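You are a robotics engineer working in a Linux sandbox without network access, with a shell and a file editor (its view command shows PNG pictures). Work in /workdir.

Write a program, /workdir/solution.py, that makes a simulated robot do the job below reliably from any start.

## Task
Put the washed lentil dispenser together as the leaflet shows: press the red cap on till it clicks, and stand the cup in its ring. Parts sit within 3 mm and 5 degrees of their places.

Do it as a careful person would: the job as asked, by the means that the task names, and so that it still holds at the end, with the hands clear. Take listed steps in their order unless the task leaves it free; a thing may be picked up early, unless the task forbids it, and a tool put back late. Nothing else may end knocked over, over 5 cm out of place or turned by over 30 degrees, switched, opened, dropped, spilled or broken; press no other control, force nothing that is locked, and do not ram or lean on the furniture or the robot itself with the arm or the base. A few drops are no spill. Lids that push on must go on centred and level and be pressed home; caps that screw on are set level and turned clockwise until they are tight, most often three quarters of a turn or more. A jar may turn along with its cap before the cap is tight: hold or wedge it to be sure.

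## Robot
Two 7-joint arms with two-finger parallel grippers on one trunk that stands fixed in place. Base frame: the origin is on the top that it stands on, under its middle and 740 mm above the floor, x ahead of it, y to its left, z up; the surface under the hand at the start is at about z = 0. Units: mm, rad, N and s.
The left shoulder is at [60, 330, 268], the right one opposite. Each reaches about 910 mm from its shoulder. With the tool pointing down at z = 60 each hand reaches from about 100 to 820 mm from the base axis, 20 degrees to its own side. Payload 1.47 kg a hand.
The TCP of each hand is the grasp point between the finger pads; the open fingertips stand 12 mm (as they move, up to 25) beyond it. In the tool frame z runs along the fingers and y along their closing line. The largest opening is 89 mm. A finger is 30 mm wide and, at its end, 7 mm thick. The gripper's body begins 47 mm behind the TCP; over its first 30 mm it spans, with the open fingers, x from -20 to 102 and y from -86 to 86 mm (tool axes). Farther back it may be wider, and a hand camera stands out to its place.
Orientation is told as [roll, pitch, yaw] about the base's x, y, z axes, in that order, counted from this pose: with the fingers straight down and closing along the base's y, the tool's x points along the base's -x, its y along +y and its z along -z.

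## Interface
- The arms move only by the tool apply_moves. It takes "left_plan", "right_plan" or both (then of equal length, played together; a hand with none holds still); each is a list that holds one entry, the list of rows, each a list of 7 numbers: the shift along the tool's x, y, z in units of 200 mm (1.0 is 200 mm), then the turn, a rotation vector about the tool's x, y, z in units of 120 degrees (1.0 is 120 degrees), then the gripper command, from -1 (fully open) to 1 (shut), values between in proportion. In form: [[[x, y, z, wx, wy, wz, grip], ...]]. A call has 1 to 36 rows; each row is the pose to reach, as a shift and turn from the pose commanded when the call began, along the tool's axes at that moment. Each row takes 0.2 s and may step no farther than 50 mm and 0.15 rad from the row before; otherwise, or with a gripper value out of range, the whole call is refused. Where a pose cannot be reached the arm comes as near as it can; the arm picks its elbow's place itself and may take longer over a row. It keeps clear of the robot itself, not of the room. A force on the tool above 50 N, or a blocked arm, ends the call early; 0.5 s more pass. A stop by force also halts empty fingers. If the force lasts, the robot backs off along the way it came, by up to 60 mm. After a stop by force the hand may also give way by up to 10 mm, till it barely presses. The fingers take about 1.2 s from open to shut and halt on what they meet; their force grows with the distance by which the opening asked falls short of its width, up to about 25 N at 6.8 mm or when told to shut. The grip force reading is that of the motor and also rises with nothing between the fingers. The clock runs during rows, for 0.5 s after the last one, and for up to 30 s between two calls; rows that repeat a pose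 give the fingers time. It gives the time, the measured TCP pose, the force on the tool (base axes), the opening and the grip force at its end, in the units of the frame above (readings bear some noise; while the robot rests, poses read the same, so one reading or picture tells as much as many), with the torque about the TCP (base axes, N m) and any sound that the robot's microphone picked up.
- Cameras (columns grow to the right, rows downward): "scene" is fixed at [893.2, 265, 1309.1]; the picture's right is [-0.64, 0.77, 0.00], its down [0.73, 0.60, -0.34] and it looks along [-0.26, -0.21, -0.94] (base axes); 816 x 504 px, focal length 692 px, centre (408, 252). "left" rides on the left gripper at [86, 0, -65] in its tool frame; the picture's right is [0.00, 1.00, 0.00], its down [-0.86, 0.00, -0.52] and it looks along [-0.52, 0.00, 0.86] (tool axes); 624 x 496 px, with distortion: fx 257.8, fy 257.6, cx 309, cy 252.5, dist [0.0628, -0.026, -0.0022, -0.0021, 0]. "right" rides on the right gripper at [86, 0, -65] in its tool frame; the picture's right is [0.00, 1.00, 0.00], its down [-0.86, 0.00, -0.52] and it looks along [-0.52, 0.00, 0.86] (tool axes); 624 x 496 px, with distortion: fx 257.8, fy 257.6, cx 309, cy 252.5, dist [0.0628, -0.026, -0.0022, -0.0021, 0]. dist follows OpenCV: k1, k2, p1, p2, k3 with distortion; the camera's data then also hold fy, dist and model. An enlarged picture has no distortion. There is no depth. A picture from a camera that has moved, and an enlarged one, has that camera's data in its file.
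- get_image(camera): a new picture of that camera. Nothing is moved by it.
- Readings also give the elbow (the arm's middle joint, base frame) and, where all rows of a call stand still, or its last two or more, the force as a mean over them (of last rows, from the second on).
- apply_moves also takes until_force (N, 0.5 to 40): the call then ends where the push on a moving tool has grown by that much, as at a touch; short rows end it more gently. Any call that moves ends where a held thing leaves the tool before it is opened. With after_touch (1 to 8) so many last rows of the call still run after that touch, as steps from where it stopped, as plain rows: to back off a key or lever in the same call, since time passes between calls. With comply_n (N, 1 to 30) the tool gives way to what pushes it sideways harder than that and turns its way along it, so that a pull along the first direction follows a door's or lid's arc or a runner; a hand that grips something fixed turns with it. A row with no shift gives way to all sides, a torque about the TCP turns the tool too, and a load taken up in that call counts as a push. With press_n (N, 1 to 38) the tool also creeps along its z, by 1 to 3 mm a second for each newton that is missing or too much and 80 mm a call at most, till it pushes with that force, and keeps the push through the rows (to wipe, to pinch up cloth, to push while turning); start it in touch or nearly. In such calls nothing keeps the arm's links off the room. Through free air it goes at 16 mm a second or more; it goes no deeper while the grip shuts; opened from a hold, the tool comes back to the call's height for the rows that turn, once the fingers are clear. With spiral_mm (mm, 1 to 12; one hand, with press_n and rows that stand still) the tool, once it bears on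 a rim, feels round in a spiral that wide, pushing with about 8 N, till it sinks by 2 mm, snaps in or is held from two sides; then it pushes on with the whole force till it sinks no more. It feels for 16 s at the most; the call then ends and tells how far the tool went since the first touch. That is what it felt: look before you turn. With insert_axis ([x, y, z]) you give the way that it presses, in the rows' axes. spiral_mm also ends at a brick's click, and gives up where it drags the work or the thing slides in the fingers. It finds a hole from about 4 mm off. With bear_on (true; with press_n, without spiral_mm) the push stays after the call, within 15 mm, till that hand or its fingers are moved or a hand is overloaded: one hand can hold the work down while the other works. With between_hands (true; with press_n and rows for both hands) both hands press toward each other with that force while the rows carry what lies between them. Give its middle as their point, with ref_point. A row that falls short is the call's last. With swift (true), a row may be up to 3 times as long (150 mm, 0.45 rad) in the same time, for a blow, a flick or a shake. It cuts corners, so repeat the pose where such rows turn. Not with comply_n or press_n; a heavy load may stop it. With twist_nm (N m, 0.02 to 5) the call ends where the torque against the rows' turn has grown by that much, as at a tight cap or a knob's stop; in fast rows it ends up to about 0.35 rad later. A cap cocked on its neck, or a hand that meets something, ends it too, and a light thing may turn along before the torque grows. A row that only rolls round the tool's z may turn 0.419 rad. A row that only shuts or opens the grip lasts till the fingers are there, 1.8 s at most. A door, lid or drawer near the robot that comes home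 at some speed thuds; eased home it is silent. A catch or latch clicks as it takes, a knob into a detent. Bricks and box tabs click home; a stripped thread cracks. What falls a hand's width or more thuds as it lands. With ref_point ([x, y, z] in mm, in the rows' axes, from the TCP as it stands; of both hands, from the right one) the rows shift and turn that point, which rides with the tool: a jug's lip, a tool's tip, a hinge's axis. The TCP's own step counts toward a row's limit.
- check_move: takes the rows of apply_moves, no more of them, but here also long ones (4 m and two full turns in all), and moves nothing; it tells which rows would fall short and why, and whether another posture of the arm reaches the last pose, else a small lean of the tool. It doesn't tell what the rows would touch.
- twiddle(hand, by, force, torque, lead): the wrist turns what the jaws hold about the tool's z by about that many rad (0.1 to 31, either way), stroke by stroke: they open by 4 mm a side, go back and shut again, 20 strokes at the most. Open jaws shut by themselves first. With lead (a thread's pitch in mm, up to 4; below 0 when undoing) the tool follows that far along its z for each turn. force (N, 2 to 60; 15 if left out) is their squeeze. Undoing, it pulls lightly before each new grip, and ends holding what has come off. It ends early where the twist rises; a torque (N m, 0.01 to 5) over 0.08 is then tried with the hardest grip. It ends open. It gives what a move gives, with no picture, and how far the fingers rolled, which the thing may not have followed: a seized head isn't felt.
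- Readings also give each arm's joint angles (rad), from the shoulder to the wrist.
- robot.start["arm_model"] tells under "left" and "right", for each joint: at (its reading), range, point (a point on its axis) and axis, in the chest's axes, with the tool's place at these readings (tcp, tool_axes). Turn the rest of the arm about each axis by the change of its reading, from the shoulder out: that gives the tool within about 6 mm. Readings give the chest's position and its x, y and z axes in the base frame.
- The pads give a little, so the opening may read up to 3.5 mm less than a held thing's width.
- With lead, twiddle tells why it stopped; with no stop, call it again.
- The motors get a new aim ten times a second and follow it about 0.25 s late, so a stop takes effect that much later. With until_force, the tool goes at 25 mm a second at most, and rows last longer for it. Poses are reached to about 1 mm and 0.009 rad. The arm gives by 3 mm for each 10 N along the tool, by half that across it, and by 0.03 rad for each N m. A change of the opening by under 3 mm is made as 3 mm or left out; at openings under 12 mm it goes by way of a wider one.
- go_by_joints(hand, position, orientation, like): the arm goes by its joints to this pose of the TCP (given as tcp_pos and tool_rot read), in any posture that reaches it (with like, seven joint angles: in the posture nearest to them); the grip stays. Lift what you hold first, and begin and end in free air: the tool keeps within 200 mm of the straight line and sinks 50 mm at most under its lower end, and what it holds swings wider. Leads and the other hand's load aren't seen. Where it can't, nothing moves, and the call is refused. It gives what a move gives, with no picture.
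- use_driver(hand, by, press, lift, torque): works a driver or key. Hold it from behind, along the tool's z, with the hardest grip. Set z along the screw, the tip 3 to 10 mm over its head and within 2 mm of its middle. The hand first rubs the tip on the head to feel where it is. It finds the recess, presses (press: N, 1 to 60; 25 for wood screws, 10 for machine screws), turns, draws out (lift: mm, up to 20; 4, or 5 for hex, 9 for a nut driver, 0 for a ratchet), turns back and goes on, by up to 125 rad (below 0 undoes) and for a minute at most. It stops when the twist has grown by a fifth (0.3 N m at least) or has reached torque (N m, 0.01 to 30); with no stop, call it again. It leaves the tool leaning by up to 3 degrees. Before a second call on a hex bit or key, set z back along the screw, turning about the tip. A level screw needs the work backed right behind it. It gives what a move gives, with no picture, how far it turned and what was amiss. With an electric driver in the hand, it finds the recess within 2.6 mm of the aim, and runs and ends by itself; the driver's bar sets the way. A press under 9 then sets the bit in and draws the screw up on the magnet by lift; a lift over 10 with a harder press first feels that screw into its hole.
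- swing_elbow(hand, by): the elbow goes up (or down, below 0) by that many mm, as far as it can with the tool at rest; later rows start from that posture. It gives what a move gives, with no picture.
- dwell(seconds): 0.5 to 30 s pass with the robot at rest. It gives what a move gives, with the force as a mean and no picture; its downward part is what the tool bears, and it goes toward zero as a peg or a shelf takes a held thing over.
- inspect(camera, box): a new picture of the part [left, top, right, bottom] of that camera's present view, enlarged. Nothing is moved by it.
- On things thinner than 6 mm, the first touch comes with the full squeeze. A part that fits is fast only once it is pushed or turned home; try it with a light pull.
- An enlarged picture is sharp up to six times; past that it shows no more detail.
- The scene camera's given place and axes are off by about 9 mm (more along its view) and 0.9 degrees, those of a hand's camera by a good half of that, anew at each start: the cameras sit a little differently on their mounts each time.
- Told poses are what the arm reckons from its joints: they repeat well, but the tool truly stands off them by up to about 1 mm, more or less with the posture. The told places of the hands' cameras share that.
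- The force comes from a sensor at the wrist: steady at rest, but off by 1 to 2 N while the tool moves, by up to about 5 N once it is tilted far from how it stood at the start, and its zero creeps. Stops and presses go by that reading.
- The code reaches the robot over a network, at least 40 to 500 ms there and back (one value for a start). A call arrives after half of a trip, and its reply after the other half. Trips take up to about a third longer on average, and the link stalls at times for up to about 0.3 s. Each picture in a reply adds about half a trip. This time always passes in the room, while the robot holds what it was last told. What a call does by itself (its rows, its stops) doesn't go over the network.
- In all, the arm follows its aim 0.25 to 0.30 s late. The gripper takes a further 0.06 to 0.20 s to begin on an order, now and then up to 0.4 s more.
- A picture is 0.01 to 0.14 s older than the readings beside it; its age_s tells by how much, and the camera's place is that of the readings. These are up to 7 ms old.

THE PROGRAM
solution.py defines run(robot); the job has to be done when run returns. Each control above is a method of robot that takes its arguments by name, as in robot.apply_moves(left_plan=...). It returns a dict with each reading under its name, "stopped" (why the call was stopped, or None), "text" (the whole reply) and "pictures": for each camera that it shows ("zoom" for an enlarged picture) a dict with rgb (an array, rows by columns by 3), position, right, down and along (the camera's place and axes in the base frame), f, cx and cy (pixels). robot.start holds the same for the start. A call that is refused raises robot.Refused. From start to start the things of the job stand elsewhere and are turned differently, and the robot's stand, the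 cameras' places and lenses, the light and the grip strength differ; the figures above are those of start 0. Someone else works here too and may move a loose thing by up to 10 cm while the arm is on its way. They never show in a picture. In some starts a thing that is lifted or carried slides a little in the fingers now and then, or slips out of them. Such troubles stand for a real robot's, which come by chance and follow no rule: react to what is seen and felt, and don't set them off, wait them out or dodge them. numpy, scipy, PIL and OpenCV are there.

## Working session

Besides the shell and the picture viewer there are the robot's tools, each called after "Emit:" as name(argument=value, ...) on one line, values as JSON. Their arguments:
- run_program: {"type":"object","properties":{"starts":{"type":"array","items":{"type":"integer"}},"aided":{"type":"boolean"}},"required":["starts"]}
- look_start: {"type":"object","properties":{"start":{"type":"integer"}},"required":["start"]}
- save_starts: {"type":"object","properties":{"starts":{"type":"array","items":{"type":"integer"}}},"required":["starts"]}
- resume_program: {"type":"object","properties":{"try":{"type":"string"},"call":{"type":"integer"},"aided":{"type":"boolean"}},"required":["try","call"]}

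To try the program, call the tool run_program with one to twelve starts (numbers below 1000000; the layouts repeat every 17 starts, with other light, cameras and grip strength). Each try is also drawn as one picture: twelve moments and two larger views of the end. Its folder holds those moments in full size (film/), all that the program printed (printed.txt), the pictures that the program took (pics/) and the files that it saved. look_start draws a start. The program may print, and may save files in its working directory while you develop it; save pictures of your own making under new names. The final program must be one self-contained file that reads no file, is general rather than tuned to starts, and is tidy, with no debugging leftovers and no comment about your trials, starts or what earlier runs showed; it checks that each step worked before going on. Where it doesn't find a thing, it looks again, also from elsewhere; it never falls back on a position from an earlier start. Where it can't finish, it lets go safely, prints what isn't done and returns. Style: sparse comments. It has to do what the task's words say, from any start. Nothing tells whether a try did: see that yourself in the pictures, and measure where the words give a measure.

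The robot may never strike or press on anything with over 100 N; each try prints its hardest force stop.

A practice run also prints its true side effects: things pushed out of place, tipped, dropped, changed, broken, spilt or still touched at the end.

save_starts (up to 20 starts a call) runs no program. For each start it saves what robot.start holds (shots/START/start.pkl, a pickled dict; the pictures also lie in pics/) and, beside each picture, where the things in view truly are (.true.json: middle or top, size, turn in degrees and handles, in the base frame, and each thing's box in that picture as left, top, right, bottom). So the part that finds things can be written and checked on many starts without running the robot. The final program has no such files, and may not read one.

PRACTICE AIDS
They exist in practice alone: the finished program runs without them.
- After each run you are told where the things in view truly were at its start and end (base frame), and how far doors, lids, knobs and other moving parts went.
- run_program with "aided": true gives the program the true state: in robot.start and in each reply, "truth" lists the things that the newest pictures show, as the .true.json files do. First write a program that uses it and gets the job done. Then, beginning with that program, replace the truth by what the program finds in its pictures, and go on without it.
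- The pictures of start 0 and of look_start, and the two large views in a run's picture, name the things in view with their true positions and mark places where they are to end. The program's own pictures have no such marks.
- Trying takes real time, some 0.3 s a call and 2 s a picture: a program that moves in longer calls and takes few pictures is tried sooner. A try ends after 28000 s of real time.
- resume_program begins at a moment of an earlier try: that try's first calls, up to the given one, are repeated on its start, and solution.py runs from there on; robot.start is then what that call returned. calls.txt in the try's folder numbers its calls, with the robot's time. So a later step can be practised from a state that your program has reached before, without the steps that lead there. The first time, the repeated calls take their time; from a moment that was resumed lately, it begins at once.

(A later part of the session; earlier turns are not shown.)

View /workdir/runs/040_start53/film.png

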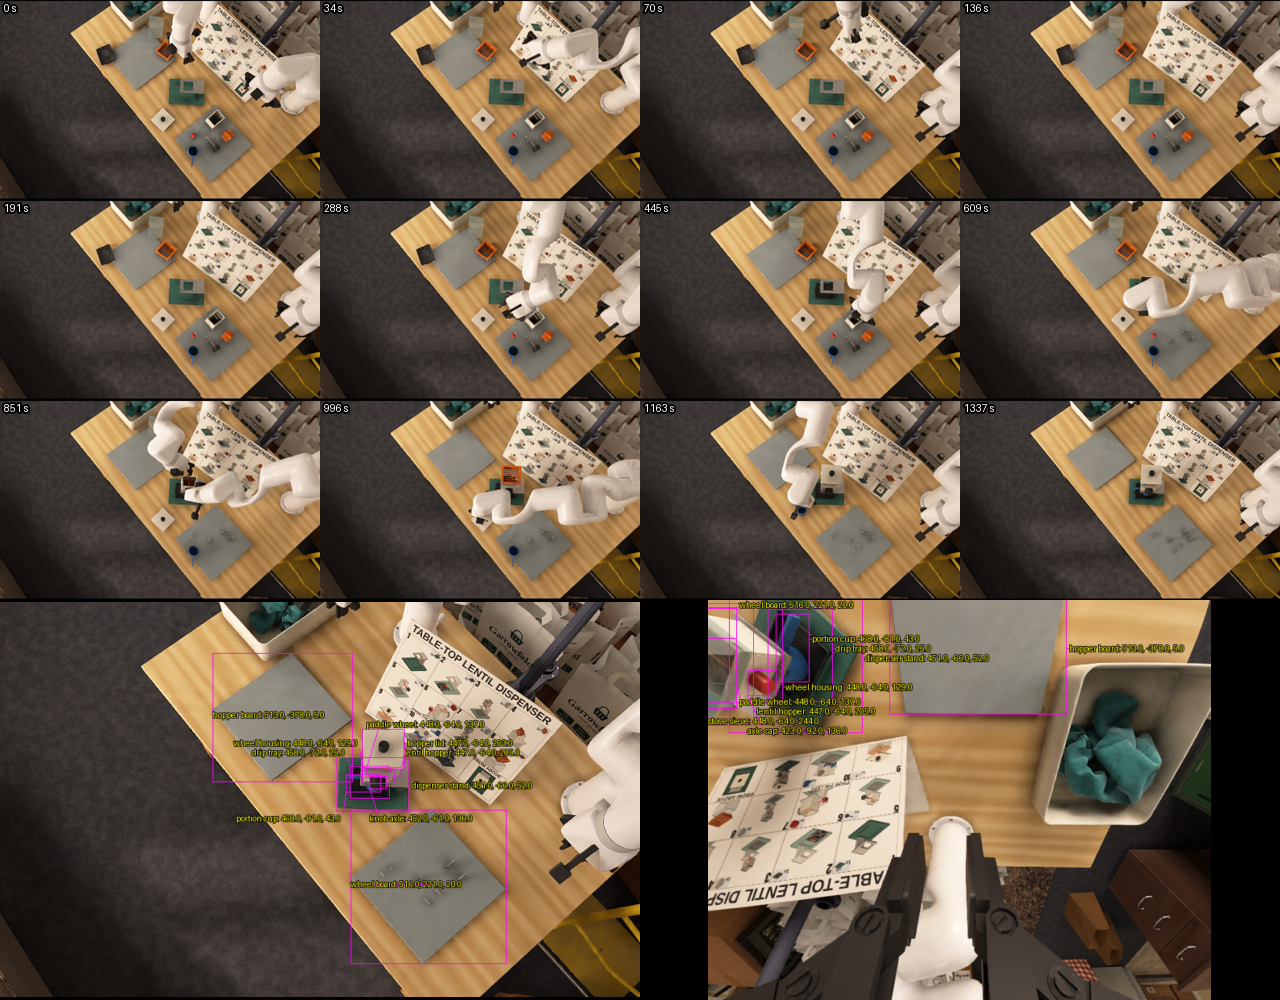

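```bash
cd /workdir; ls dev | head -100; wc -l dev/[a-g]_*.py; grep TRUE runs/040_*/log.txt | cut -c1-220 | head -120
```

```text
_e.py
a_geom.py
b_models.py
build.py
c_view.py
c_vision.py
cal.pkl
d_grips.py
d_kin.py
data.py
e_arm.py
ed.py
f_plan.py
fake.py
g_eyes.py
g_job.py
lg
log.txt
matches.pkl
mont.py
old_g_job.txt
sees.pkl
t_along.py
t_bench.py
t_bench2.py
t_bench3.py
t_bench4.py
t_bench5.py
t_cal.py
t_cal0.py
t_case.py
t_cup.py
t_dims.py
t_end.py
t_find.py
t_fit1.py
t_grid.py
t_grip.py
t_hop.py
t_kin.py
t_kin2.py
t_lat.py
t_leaf.py
t_mem.py
t_par.py
t_plan.py
t_plan2.py
t_plan3.py
t_plan4.py
t_route.py
t_sh.py
t_shape.py
t_spots.py
t_st2.py
t_st3.py
t_stat.py
t_tray.py
t_upset.py
t_v.py
t_vis.py
t_x.py
x_base.py
x_collect.py
x_exp.py
x_log.py
  120 dev/a_geom.py
  329 dev/b_models.py
   48 dev/c_view.py
  234 dev/c_vision.py
   71 dev/d_grips.py
  139 dev/d_kin.py
  284 dev/e_arm.py
  122 dev/f_plan.py
  255 dev/g_eyes.py
  464 dev/g_job.py
 2066 total
runs/040_start51/log.txt:813 TRUE tray -0.7,0.1,0.3 housing -0.1,-0.5,0 wheel -0.1,-0.5,0 axle 0.2,-0.8,-1 cap 0.3,-1,-1 hopper -0.1,-0.5,0 sieve -0.1,-0.5,0.5 lid -0.5,0.9,0 cup 0.1,1.1,0
runs/040_start52/log.txt:576 TRUE tray -0.7,0,0.3 housing -0.7,0.4,0 wheel -0.7,0.4,0 axle -0.5,1.2,-1 cap -1.4,1,-1 hopper 0.2,0.9,0 sieve -0.3,1.8,0.5 lid -1.2,1.2,0 cup 0,-1.2,0
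runs/040_start53/log.txt:910 TRUE tray 0.2,-0.6,0.3 housing -0.5,0.9,0 wheel -0.5,0.9,0 axle -0.7,-0.1,-1 cap -1.1,0.7,-1 hopper -1.2,1.6,0 sieve -0.5,0.9,0.5 lid -1.2,1.6,0 cup 0.2,-0.6,0
runs/040_start54/log.txt:727 TRUE tray 0,-0.4,0.3 housing 0,0.3,0 wheel 0,-0.7,0 axle 0.9,-0.7,-1 cap 0,-0.7,-1 hopper 0,0.3,0 sieve 0,-0.7,0.5 lid -1,-0.7,0 cup 1,-0.9,0
runs/040_start57/log.txt:741 TRUE tray -0.2,-0.6,0.3 housing -0.8,-0.6,0 wheel -0.1,0.1,0 axle -1,0.3,-1 cap -1.4,-0.5,-1 hopper 226.6,280.4,-150 sieve 170.3,180.4,-223.5 lid -28.3,321.5,-239 cup -375.5,-108,-9
runs/040_start58/log.txt:654 TRUE tray -0.8,-0.8,0.3 housing -1,-0.7,0 wheel -0.2,-1.3,0 axle 1.1,-1.1,-1 cap 0.4,-1.4,-1 hopper -1,-0.7,0 sieve -0.2,-1.3,0.5 lid -0.2,-1.3,0 cup 0.3,-0.7,0
runs/040_start60/log.txt:825 TRUE tray -0.1,-0.5,0.3 housing 0.2,-0.7,0 wheel 1.1,-1.8,0 axle 1.1,-1.4,-1 cap 0.9,-1.3,-1 hopper 0.2,-0.7,0 sieve 1.4,0.2,0.5 lid 0.4,0.3,0 cup -0.8,-1,0
runs/040_start61/log.txt:644 TRUE tray 0.2,0.1,0.3 housing -0.3,-0.5,0 wheel 0,0.5,0 axle 0,-0.2,-1 cap 0,0.5,-1 hopper 0.7,-0.8,0 sieve -0.3,-0.5,0.5 lid -1.2,-0.2,0 cup 1.1,0.6,0
runs/040_start65/log.txt:719 TRUE tray -0.3,-0.8,0.3 housing -0.1,-0.5,0 wheel -0.1,-0.5,0 axle 0.6,-0.6,-1 cap 0.5,0.5,-1 hopper -0.1,-0.5,0 sieve 0.4,-1.3,0.5 lid 0.7,0,0 cup 0,0.2,0
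```

```bash
cd /workdir/dev; cat g_job.py
```

```text
# ---------------------------------------------------------------- the job

KNOB_FACE, CAP_FACE = at(22), turn(Z, 180) @ at(18)
Plan = namedtuple("Plan", "cost take down")
TRIALS = [(0, 0, 0), (0, 0, 3.5), (0, 0, -3.5), (1.2, 0, 0), (-1.2, 0, 0), (0, 1.2, 0), (0, -1.2, 0)]


def aligned(name, T, reference):
    """The same pose of the part, counted so that it is turned least from the reference."""
    return min((T @ S for S in SEATS[name].turns), key=lambda one: apart(one, reference)[1])


def roll_of(name, T, seat):
    return np.degrees(rotvec((inv(seat) @ aligned(name, T, seat))[:3, :3])[0])


class Job:
    def __init__(self, robot):
        self.link, self.world = Link(robot), World()
        self.places, self.fitted = self.world.places, self.world.fitted
        self.arms = [Arm(self.link, self.world, side) for side in ("right", "left")]
        self.arms[0].other, self.arms[1].other = self.arms[::-1]
        self.eyes = Eyes(self.world, self.arms)
        self.grips = all_grips()
        self.surveyed, self.lost, self.fumbled = False, set(), False
        self.goes, self.fumbles, self.checks = Counter(), Counter(), Counter()

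    def seat(self, name):
        return self.places[SEATS[name].mate] @ SEATS[name].T

    def takes(self, name):
        return [way._replace(cost=way.cost + self.fumbles[arm, name])
                for arm in self.arms for way in ways_to_take(arm, name, [self.places[name]], self.grips[name])]

    def fits(self, name, grips=None, arms=None):
        """Ways to fit the part; the fingers keep well clear of the stand's shelf unless that has led nowhere."""
        ways, margin = [], 2.4 * (name in ("tray", "cup") and self.goes[len(self.fitted)] < 6)
        for arm in arms or self.arms:
            own = ways_to_fit(arm, name, self.seat(name), grips or self.grips[name], margin)
            if own and name == "cap":
                backings = ways_to_push(arm.other, self.places["axle"] @ KNOB_FACE)
                own = [way._replace(cost=with_backing(way, backings)[0]) for way in own]
            ways += [way._replace(cost=way.cost + 2 * self.fumbles[arm, name]) for way in own if way.cost < np.inf]
        return ways

    def via_table(self, name, takes, fits):
        """Ways to take the part and set it down where a grip that fits can take it, each with its cost in all."""
        def at_spots(spots, ways):
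            return [way for arm in self.arms for way in ways_to_take(arm, name, spots, used(ways, arm, 9))]

        plans = []
        for _ in range(8 if takes and fits else 0):
            spots = free_places(self.world, name, 8)
            retakes = followed(at_spots(spots, fits), fits)
            for spot in spots:
                retake = cheapest(way for way in retakes if any(np.allclose(spot @ S, way.part) for S in SEATS[name].turns))
                downs = at_spots([spot], takes) if retake else []
                take = cheapest(followed(takes, downs))
                if take:
                    down = cheapest(way for way in downs if way.arm is take.arm and way.grip is take.grip)
                    plans.append(Plan(take.cost + retake.cost, take, down))
            if len(plans) > 3:
                break
        return plans

    def plan(self, name):
        """A way to take the part, and a way to set it down for another grip if it can't go straight to its seat."""
        takes, fits = self.takes(name), self.fits(name)
        if not takes or not fits:
            return None
        plans = [Plan(way.cost, way, None) for way in followed(takes, fits)]
        at_best = cheapest(takes).cost + min(way.cost + way.grip.cost for way in fits) + 2.5
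        if not plans or cheapest(plans).cost > at_best:
            plans += self.via_table(name, takes, fits)
        return cheapest(plans) or Plan(np.inf, cheapest(takes), None)

    def make_room(self, name):
        """Picks up the loose part that keeps this one from being taken or fitted."""
        def distance(other):
            return min(norm((self.places[other] - self.places[hemmed])[:2, 3]) for hemmed in (name, "stand"))

        for other in sorted(set(self.undone()[1:]) & set(self.places), key=distance)[:3]:
            way, place = cheapest(self.takes(other)), self.places.pop(other)
            helps = way and self.takes(name) and self.fits(name)
            self.places[other] = place
            if helps:
                return self.take(other, way)
        raise Missing(name, "lies so that no grip takes it to its seat")

    def grasp(self, name, arm, grip, part, posture):
        arm.grip(grip.opening)
        arm.travel(posture)
        views = []
        for back in (85, 35):
            part = self.eyes.watch(arm, name, part, views)
            arm.glide(part @ grip.T @ at(z=-back))
        part = self.eyes.watch(arm, name, part, views)
        arm.settle(part @ grip.T @ at(z=-35))
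        arm.way_out = [arm.T]
        arm.move(part @ grip.T, 3, until_force=6)
        if not near(arm.T, part @ grip.T, 3, 2):
            self.fumbles[arm, name] += 1
            raise Setback(f"the fingers met something on their way to the {name}")
        self.eyes.watch(arm, name, part, views)
        arm.grip(0)
        if arm.gap < 1 or abs(arm.gap - grip.width) > 5:
            if arm.gap > grip.width:
                self.eyes.note_rest(name)
            arm.grip(grip.opening)
            raise Missing(name)
        arm.held, arm.hold, arm.pinch = name, inv(arm.T) @ self.places.pop(name), grip
        arm.way_out, arm.settled_hold, arm.clarity = [], arm.hold, 1.0

    def take(self, name, way):
        arm = way.arm
        arm.other.park()
        self.grasp(name, arm, way.grip, way.part, way.postures[0])
        arm.glide(at(z=20) @ arm.T, 4)
        arm.glide(at(z=120) @ arm.T, 20)
        self.eyes.see_held(arm)

    def let_go(self, arm):
        arm.relax()
        self.places[arm.held] = arm.T @ arm.hold
        arm.held, arm.way_out = None, []
        arm.grip(arm.pinch.opening)
        arm.glide(arm.T @ at(z=-25), 5)
        arm.glide(arm.T @ at(z=-60), 20)

    def set_down(self, way):
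        arm, name = way.arm, way.arm.held
        arm.other.park()
        arm.travel(way.postures[-1])
        if not self.fumbled:
            self.eyes.see_held(arm)
        goal = way.part @ inv(arm.hold)
        arm.glide(at(z=70 if self.fumbled else 30) @ goal)
        arm.rest = arm.force
        arm.move(at(z=-2) @ goal, 3, until_force=4)
        if self.fumbled or not near(arm.T, goal, 4, 2):
            self.lost.add(name)
        self.fumbled = False
        self.let_go(arm)
        arm.rise()

    def put_away(self, arm):
        """Sets the held part down wherever there is room: upright if it can, or else as it is held."""
        for attitude in [None] * 6 + [arm.T @ arm.hold] * 6:
            way = cheapest(ways_to_take(arm, arm.held, free_places(self.world, arm.held, 12, attitude), [arm.grip_now]))
            if way:
                self.fumbled |= attitude is not None
                return self.set_down(way)
        raise Setback(f"there is no room to set the {arm.held} down")

    def line_up(self, arm, place):
        """Brings the held part to this place, counted from its seat, by sight, and gives the seat."""
        for _ in range(3):
            seat = self.eyes.see_seat(arm)
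            there = near(arm.T @ arm.hold, seat @ place, 1, 0.7)
            arm.settle(seat @ place @ inv(arm.hold))
            if there:
                break
        return seat

    def push_home(self, arm, seat, axis, step=1.5, **options):
        """Pushes the held part along the axis as far as its seat; tells how far short it stays."""
        def short():
            return (seat - arm.T @ arm.hold)[:3, 3] @ axis

        for _ in range(2):
            if short() > 1.5 and (arm.rest - arm.force) @ axis < 3:
                arm.move(pose((short() + 1) * axis) @ arm.T, step, **{"until_force": 5, **options})
        return short()

    def lower(self, arm, seat):
        """A part that is hard to see in the hand is also let go a little short, to be looked at and put right."""
        return self.push_home(arm, seat, -Z, 2.5, until_force=4) < (7 if arm.pinch.blind or arm.held == "cup" else 2.5)

    def slide_tray(self, arm, seat):
        """Weaves the tray down between the rails and slides it to its stop."""
        arm.hold = arm.hold @ inv(TIPPED)
        drop, shares = (arm.T @ arm.hold - seat)[2, 3] - 3, np.arange(1, 37) / 36
        arm.nudge(np.outer(1.6 * np.sin(8 * np.pi * shares), seat[:3, 0]) - np.outer(drop * shares, Z), until_force=10)
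        if self.push_home(arm, seat @ at(y=-9), seat[:3, 1], 4, until_force=8, comply_n=3) > 10:
            raise Fumbled("the tray does not go in")
        self.push_home(arm, seat @ at(y=3), seat[:3, 1], 2, until_force=5)
        arm.relax()
        arm.move(at(z=-2.5) @ arm.T, 1.5, until_force=4)
        return True

    def thread_axle(self, arm, seat):
        """The collar enters only when centred and barely pressed, so the last stretch is made weaving."""
        axis = -seat[:3, 0]
        if self.push_home(arm, seat @ at(6), axis, 2, until_force=4) > 2:
            return False
        phases = np.arange(1, 13) * np.pi / 6
        weave = np.c_[-phases / 6, np.sin(phases), 1.5 * np.sin(2 * phases)] @ seat[:3, :3].T
        for _ in range(12):
            if (arm.T @ arm.hold - seat)[:3, 3] @ axis > 1.8 or (arm.rest - arm.force) @ axis > 4:
                break
            arm.nudge(weave)
        arm.relax()
        self.square_wheel(arm, seat)
        return True

    def square_wheel(self, arm, seat):
        """The wheel has play on the axle; rocking the knob leaves both of them straight."""
        roll = roll_of("axle", arm.T @ arm.hold, seat)
        rolls = np.r_[np.linspace(0, 5 - roll, 5), np.linspace(5, -5, 6) - roll, np.linspace(-5, 0, 3) - roll]
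        axle = arm.T @ arm.hold
        arm.play([axle @ turn(X, degrees) @ inv(arm.hold) for degrees in rolls])

    def set_finger(self, way, name, face):
        """Sets the hand's shut fingers on an end face of the axle or cap."""
        arm = way.arm
        arm.grip(0)
        arm.travel(way.postures[0])
        self.places[name] = self.eyes.see(arm, name, self.places[name], 2, 0.5)
        arm.glide(finger_on(self.places[name] @ face @ at(18), way.part))
        arm.way_out, arm.rest = [arm.T], arm.force
        arm.settle(finger_on(self.places[name] @ face @ at(4), way.part))
        arm.glide(finger_on(self.places[name] @ face @ at(1), way.part), 1)

    def back_knob(self, way):
        """Sets the other hand on the knob, clear of this way, so that the axle can't slide out."""
        backing = with_backing(way, ways_to_push(way.arm.other, self.places["axle"] @ KNOB_FACE))[1]
        if not backing:
            raise Setback("no hand can back the knob")
        way.arm.park()
        self.set_finger(backing, "axle", KNOB_FACE)
        return backing

    def squeeze(self, arm, axis, force):
        """Both hands work toward that force between them and keep their lines; tells whether it clicked."""
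        hands = {arm: axis, arm.other: -axis}
        lines = {hand: hand.T for hand in hands}
        for _ in range(30):
            push, backing = ((hand.rest - hand.force) @ inward for hand, inward in hands.items())
            missing = force - (push + backing) / 2
            if abs(missing) < 1.2 or (force and (abs(push - backing) > 7 or (arm.T - lines[arm])[:3, 3] @ axis > 14)):
                break
            step = np.clip(0.45 * missing, -2.5, 1.3)
            forced_back = (arm.other.T - lines[arm.other])[:3, 3] @ axis
            shift = np.clip(0.25 * (backing - push) - 0.7 * max(0, forced_back - 1.5), -1.3, 1.3)
            advances = {arm: step + shift, arm.other: step * (push > 1.5) - shift}
            plans = {}
            for hand, inward in hands.items():
                depth = (hand.T - lines[hand])[:3, 3] @ inward + advances[hand]
                plans[f"{hand.side}_plan"] = hand.rows([pose(depth * inward) @ lines[hand]] * 3)
            reply = self.link.call("apply_moves", **plans)
            log("sq", *[(hand.T - lines[hand])[:3, 3] @ np.array([axis, np.cross(Z, axis), Z]).T for hand in hands], *["%.1f" % ((hand.rest - hand.force) @ inward) for hand, inward in hands.items()])
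            if reply["stopped"] or (force and self.link.clicked):
                break

    def start_cap(self, arm, seat):
        """Slips the cap over the pin and pushes as hard as the grip allows."""
        axis, self.link.clicked = seat[:3, 0], False
        for depth in (-9, -6):
            arm.move(pose(((seat @ at(depth) - arm.T @ arm.hold)[:3, 3] @ axis) * axis) @ arm.T, 1.5)
            log("poke", depth, (inv(seat) @ arm.T @ arm.hold)[:3, 3], (arm.rest - arm.force) @ axis)
            if (arm.rest - arm.force) @ axis > 1.5:
                return False
        self.squeeze(arm, axis, 6)
        entered = (inv(seat) @ arm.T @ arm.hold)[0, 3] > -6
        for force in (16, 0)[not entered or self.link.clicked:]:
            self.squeeze(arm, axis, force)
        return entered

    def click_cap(self, arm, backing):
        """The cap would slide in a grip, so it is pressed on its end face."""
        push = with_backing(backing, ways_to_push(arm, self.places["cap"] @ CAP_FACE))[1]
        if not push:
            raise Setback("no hand can press the cap")
        arm.rise()
        self.set_finger(push, "cap", CAP_FACE)
        for force in (35, 0):
            self.squeeze(arm, self.seat("cap")[:3, 0], force)
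        self.withdraw()
        if not self.link.clicked:
            raise Setback("the cap did not click")

    def insert(self, way):
        """From the line-up place into the seat, with new tries a little to each side; then lets go and looks."""
        arm, name = way.arm, way.arm.held
        enter = {"tray": self.slide_tray, "axle": self.thread_axle, "cap": self.start_cap}.get(name, self.lower)
        for a, b, roll in TRIALS:
            change = at(0, b, a + 0.5) if name in ("axle", "cap") else at(a, b, 0)
            if name == "axle":
                change = change @ turn(X, roll + roll_of("wheel", self.places["wheel"], self.seat("wheel")))
            seat = self.line_up(arm, pose(way.offsets[-1]) @ change @ way.part)
            arm.way_out.append(arm.T)
            arm.rest = arm.force
            if enter(arm, seat):
                break
            log("blocked", name, (inv(seat) @ arm.T @ arm.hold)[:3, 3])
            arm.glide(arm.way_out.pop(), 5)
        else:
            raise Fumbled(f"the {name} does not go in")
        log("entered", name, (inv(seat) @ arm.T @ arm.hold)[:3, 3])
        self.let_go(arm)

    def centre(self, name, goal):
        """Shifts a part within its play by just as much as it was seen to be off; gives the arm that did it."""
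        way, part = cheapest(self.fits(name)), self.places[name]
        if not way:
            raise Setback(f"no grip fits the {name} where it is")
        arm, S = way.arm, way.part
        arm.other.park()
        self.grasp(name, arm, way.grip, aligned(name, part, self.seat(name) @ S), way.postures[-1])
        arm.hold = inv(arm.T) @ part
        arm.glide(at(z=3) @ arm.T, 1.5)
        arm.settle(at(z=3) @ goal @ inv(arm.hold))
        arm.rest = arm.force
        self.lower(arm, goal)
        self.let_go(arm)
        return arm

    def confirm(self, arm, name):
        """Looks whether the part sits in its place, and counts it as fitted if so."""
        arm.rise()
        views = self.eyes.look_over(arm, name)
        seat = self.seat(name) if name == "lid" else self.eyes.see_mate(arm, name, views)
        self.places[SEATS[name].mate] = seat @ inv(SEATS[name].T)
        T = self.places[name] = aligned(name, self.eyes.see(arm, name, self.places[name], (3, 3, 1.2), 3, views), seat)
        log("confirm", name, _d(LEVEL, inv(seat) @ T), 'axis', _v(apply(inv(self.seat("housing")), T[:3, 3])[:2]))
        shift, off_axis = (inv(seat) @ T)[:3, 3], (T - self.seat("housing"))[:2, 3]
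        turned = angle(T[:3, 0], seat[:3, 0]) if name in ("wheel", "axle", "cap") else apart(T, seat)[1]
        self.checks[name] += 1
        if name in ("lid", "cup") and self.checks[name] < 4 and near(T, seat, 5, 7) and norm(off_axis) > 1.8:
            return self.confirm(self.centre(name, pose((*(T[:2, 3] - off_axis), seat[2, 3]), seat[:3, :3])), name)
        if norm(shift) > 2.8 or turned > 4 or (name == "axle" and shift[0] > 1.8):
            raise Setback(f"the {name} is not home")
        self.fitted.append(name)

    def install(self, way):
        arm, name = way.arm, way.arm.held
        backing = self.back_knob(way) if name == "cap" else arm.other.park()
        arm.travel(way.postures[0])
        self.eyes.see_held(arm)
        self.eyes.see_stand(arm)
        for offset in way.offsets:
            arm.way_out.append(arm.T)
            gently = {} if offset is way.offsets[0] else {"until_force": 8}
            arm.glide(self.seat(name) @ pose(offset) @ way.part @ inv(arm.hold), 12, **gently)
            if offset is way.offsets[-2]:
                self.eyes.see_seat(arm)
        self.insert(way)
        if name == "cap" and not self.link.clicked:
            self.click_cap(arm, backing)
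        self.confirm(arm, name)

    def reseat(self, name):
        """Takes a part that sits badly where it is, and puts it in anew."""
        way = cheapest(self.fits(name))
        if not way:
            raise Setback(f"no grip fits the {name} where it is")
        way.arm.other.park()
        if name == "cap":
            self.click_cap(way.arm, self.back_knob(way))
        else:
            part = aligned(name, self.places[name], self.seat(name) @ way.part)
            self.grasp(name, way.arm, way.grip, part, way.postures[-1])
            way.arm.glide(pose(self.seat(name)[:3, :3] @ way.offsets[-1]) @ way.arm.T, 4)
            self.insert(way)
        self.confirm(way.arm, name)

    def advance(self, name):
        """One go at the part, from wherever it is now."""
        holder = next((arm for arm in self.arms if arm.held), None)
        if holder and (self.fumbled or holder.held != name):
            return self.put_away(holder)
        if not holder:
            if name not in self.places:
                raise Missing(name, "has not been seen")
            if near(aligned(name, self.places[name], self.seat(name)), self.seat(name), 25, 15):
                return self.reseat(name)
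            plan = self.plan(name)
            if not plan:
                return self.make_room(name)
            self.take(name, plan.take)
            if plan.down:
                return self.set_down(plan.down)
            holder = plan.take.arm
        way = cheapest(self.fits(name, [holder.grip_now], [holder]))
        return self.install(way) if way else self.put_away(holder)

    def withdraw(self):
        """Takes both hands out into the open; a part that has left the fingers is to be looked for below them."""
        for arm in self.arms:
            if arm.held and self.link.call("dwell", seconds=1.5) and arm.gap < 1:
                place = arm.T @ arm.hold
                self.places[arm.held] = at(z=KINDS[arm.held].height - apply(place, SHAPES[arm.held].centre)[2]) @ place
                self.lost.add(arm.held)
                self.fumbled, arm.held = False, None
            while arm.way_out:
                arm.move(arm.way_out.pop(), 6, until_force=12)
            arm.rise()

    def review(self):
        for name in self.eyes.review():
            self.fitted.remove(name)
            self.lost.add(name)

    def find_lost(self):
        if self.lost & {"stand", *self.fitted}:
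            self.eyes.search("stand")
            self.lost -= {"stand", *self.fitted}
            self.review()
        for name in sorted(self.lost):
            self.eyes.search(name)
            self.lost.remove(name)

    def undone(self):
        return [name for name in SEATS if name not in self.fitted]

    def take_note(self, setback):
        if isinstance(setback, Missing):
            self.lost.add(setback.name)
        for arm in self.arms:
            if arm.held and isinstance(setback, Fumbled):
                self.fumbled = True
                self.fumbles[arm, arm.held] += 1
                self.lost.add("stand")

    def work(self):
        """Goes from step to step until all is done, or until one step has been begun too often."""
        while self.goes[len(self.fitted)] < 14:
            self.goes[len(self.fitted)] += 1
            try:
                self.withdraw()
                if not self.surveyed:
                    self.eyes.survey()
                    self.surveyed = True
                self.find_lost()
                if self.undone():
                    self.advance(self.undone()[0])
                else:
                    self.review()
                    if not self.undone():
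                        return
            except Setback as setback:
                print(f"Setback: {setback}.")
                self.take_note(setback)

    def stand_down(self):
        """Sets down what is still held and takes the hands clear."""
        for arm in self.arms * 2:
            try:
                self.withdraw()
                if arm.held:
                    self.fumbled = True
                    self.put_away(arm)
                arm.park()
            except Setback as setback:
                print(f"Setback: {setback}.")


def run(robot):
    job = Job(robot)
    job.work()
    job.stand_down()
    print(f"Not fitted: {', '.join(job.undone())}." if job.undone() else "The dispenser is put together.")
```

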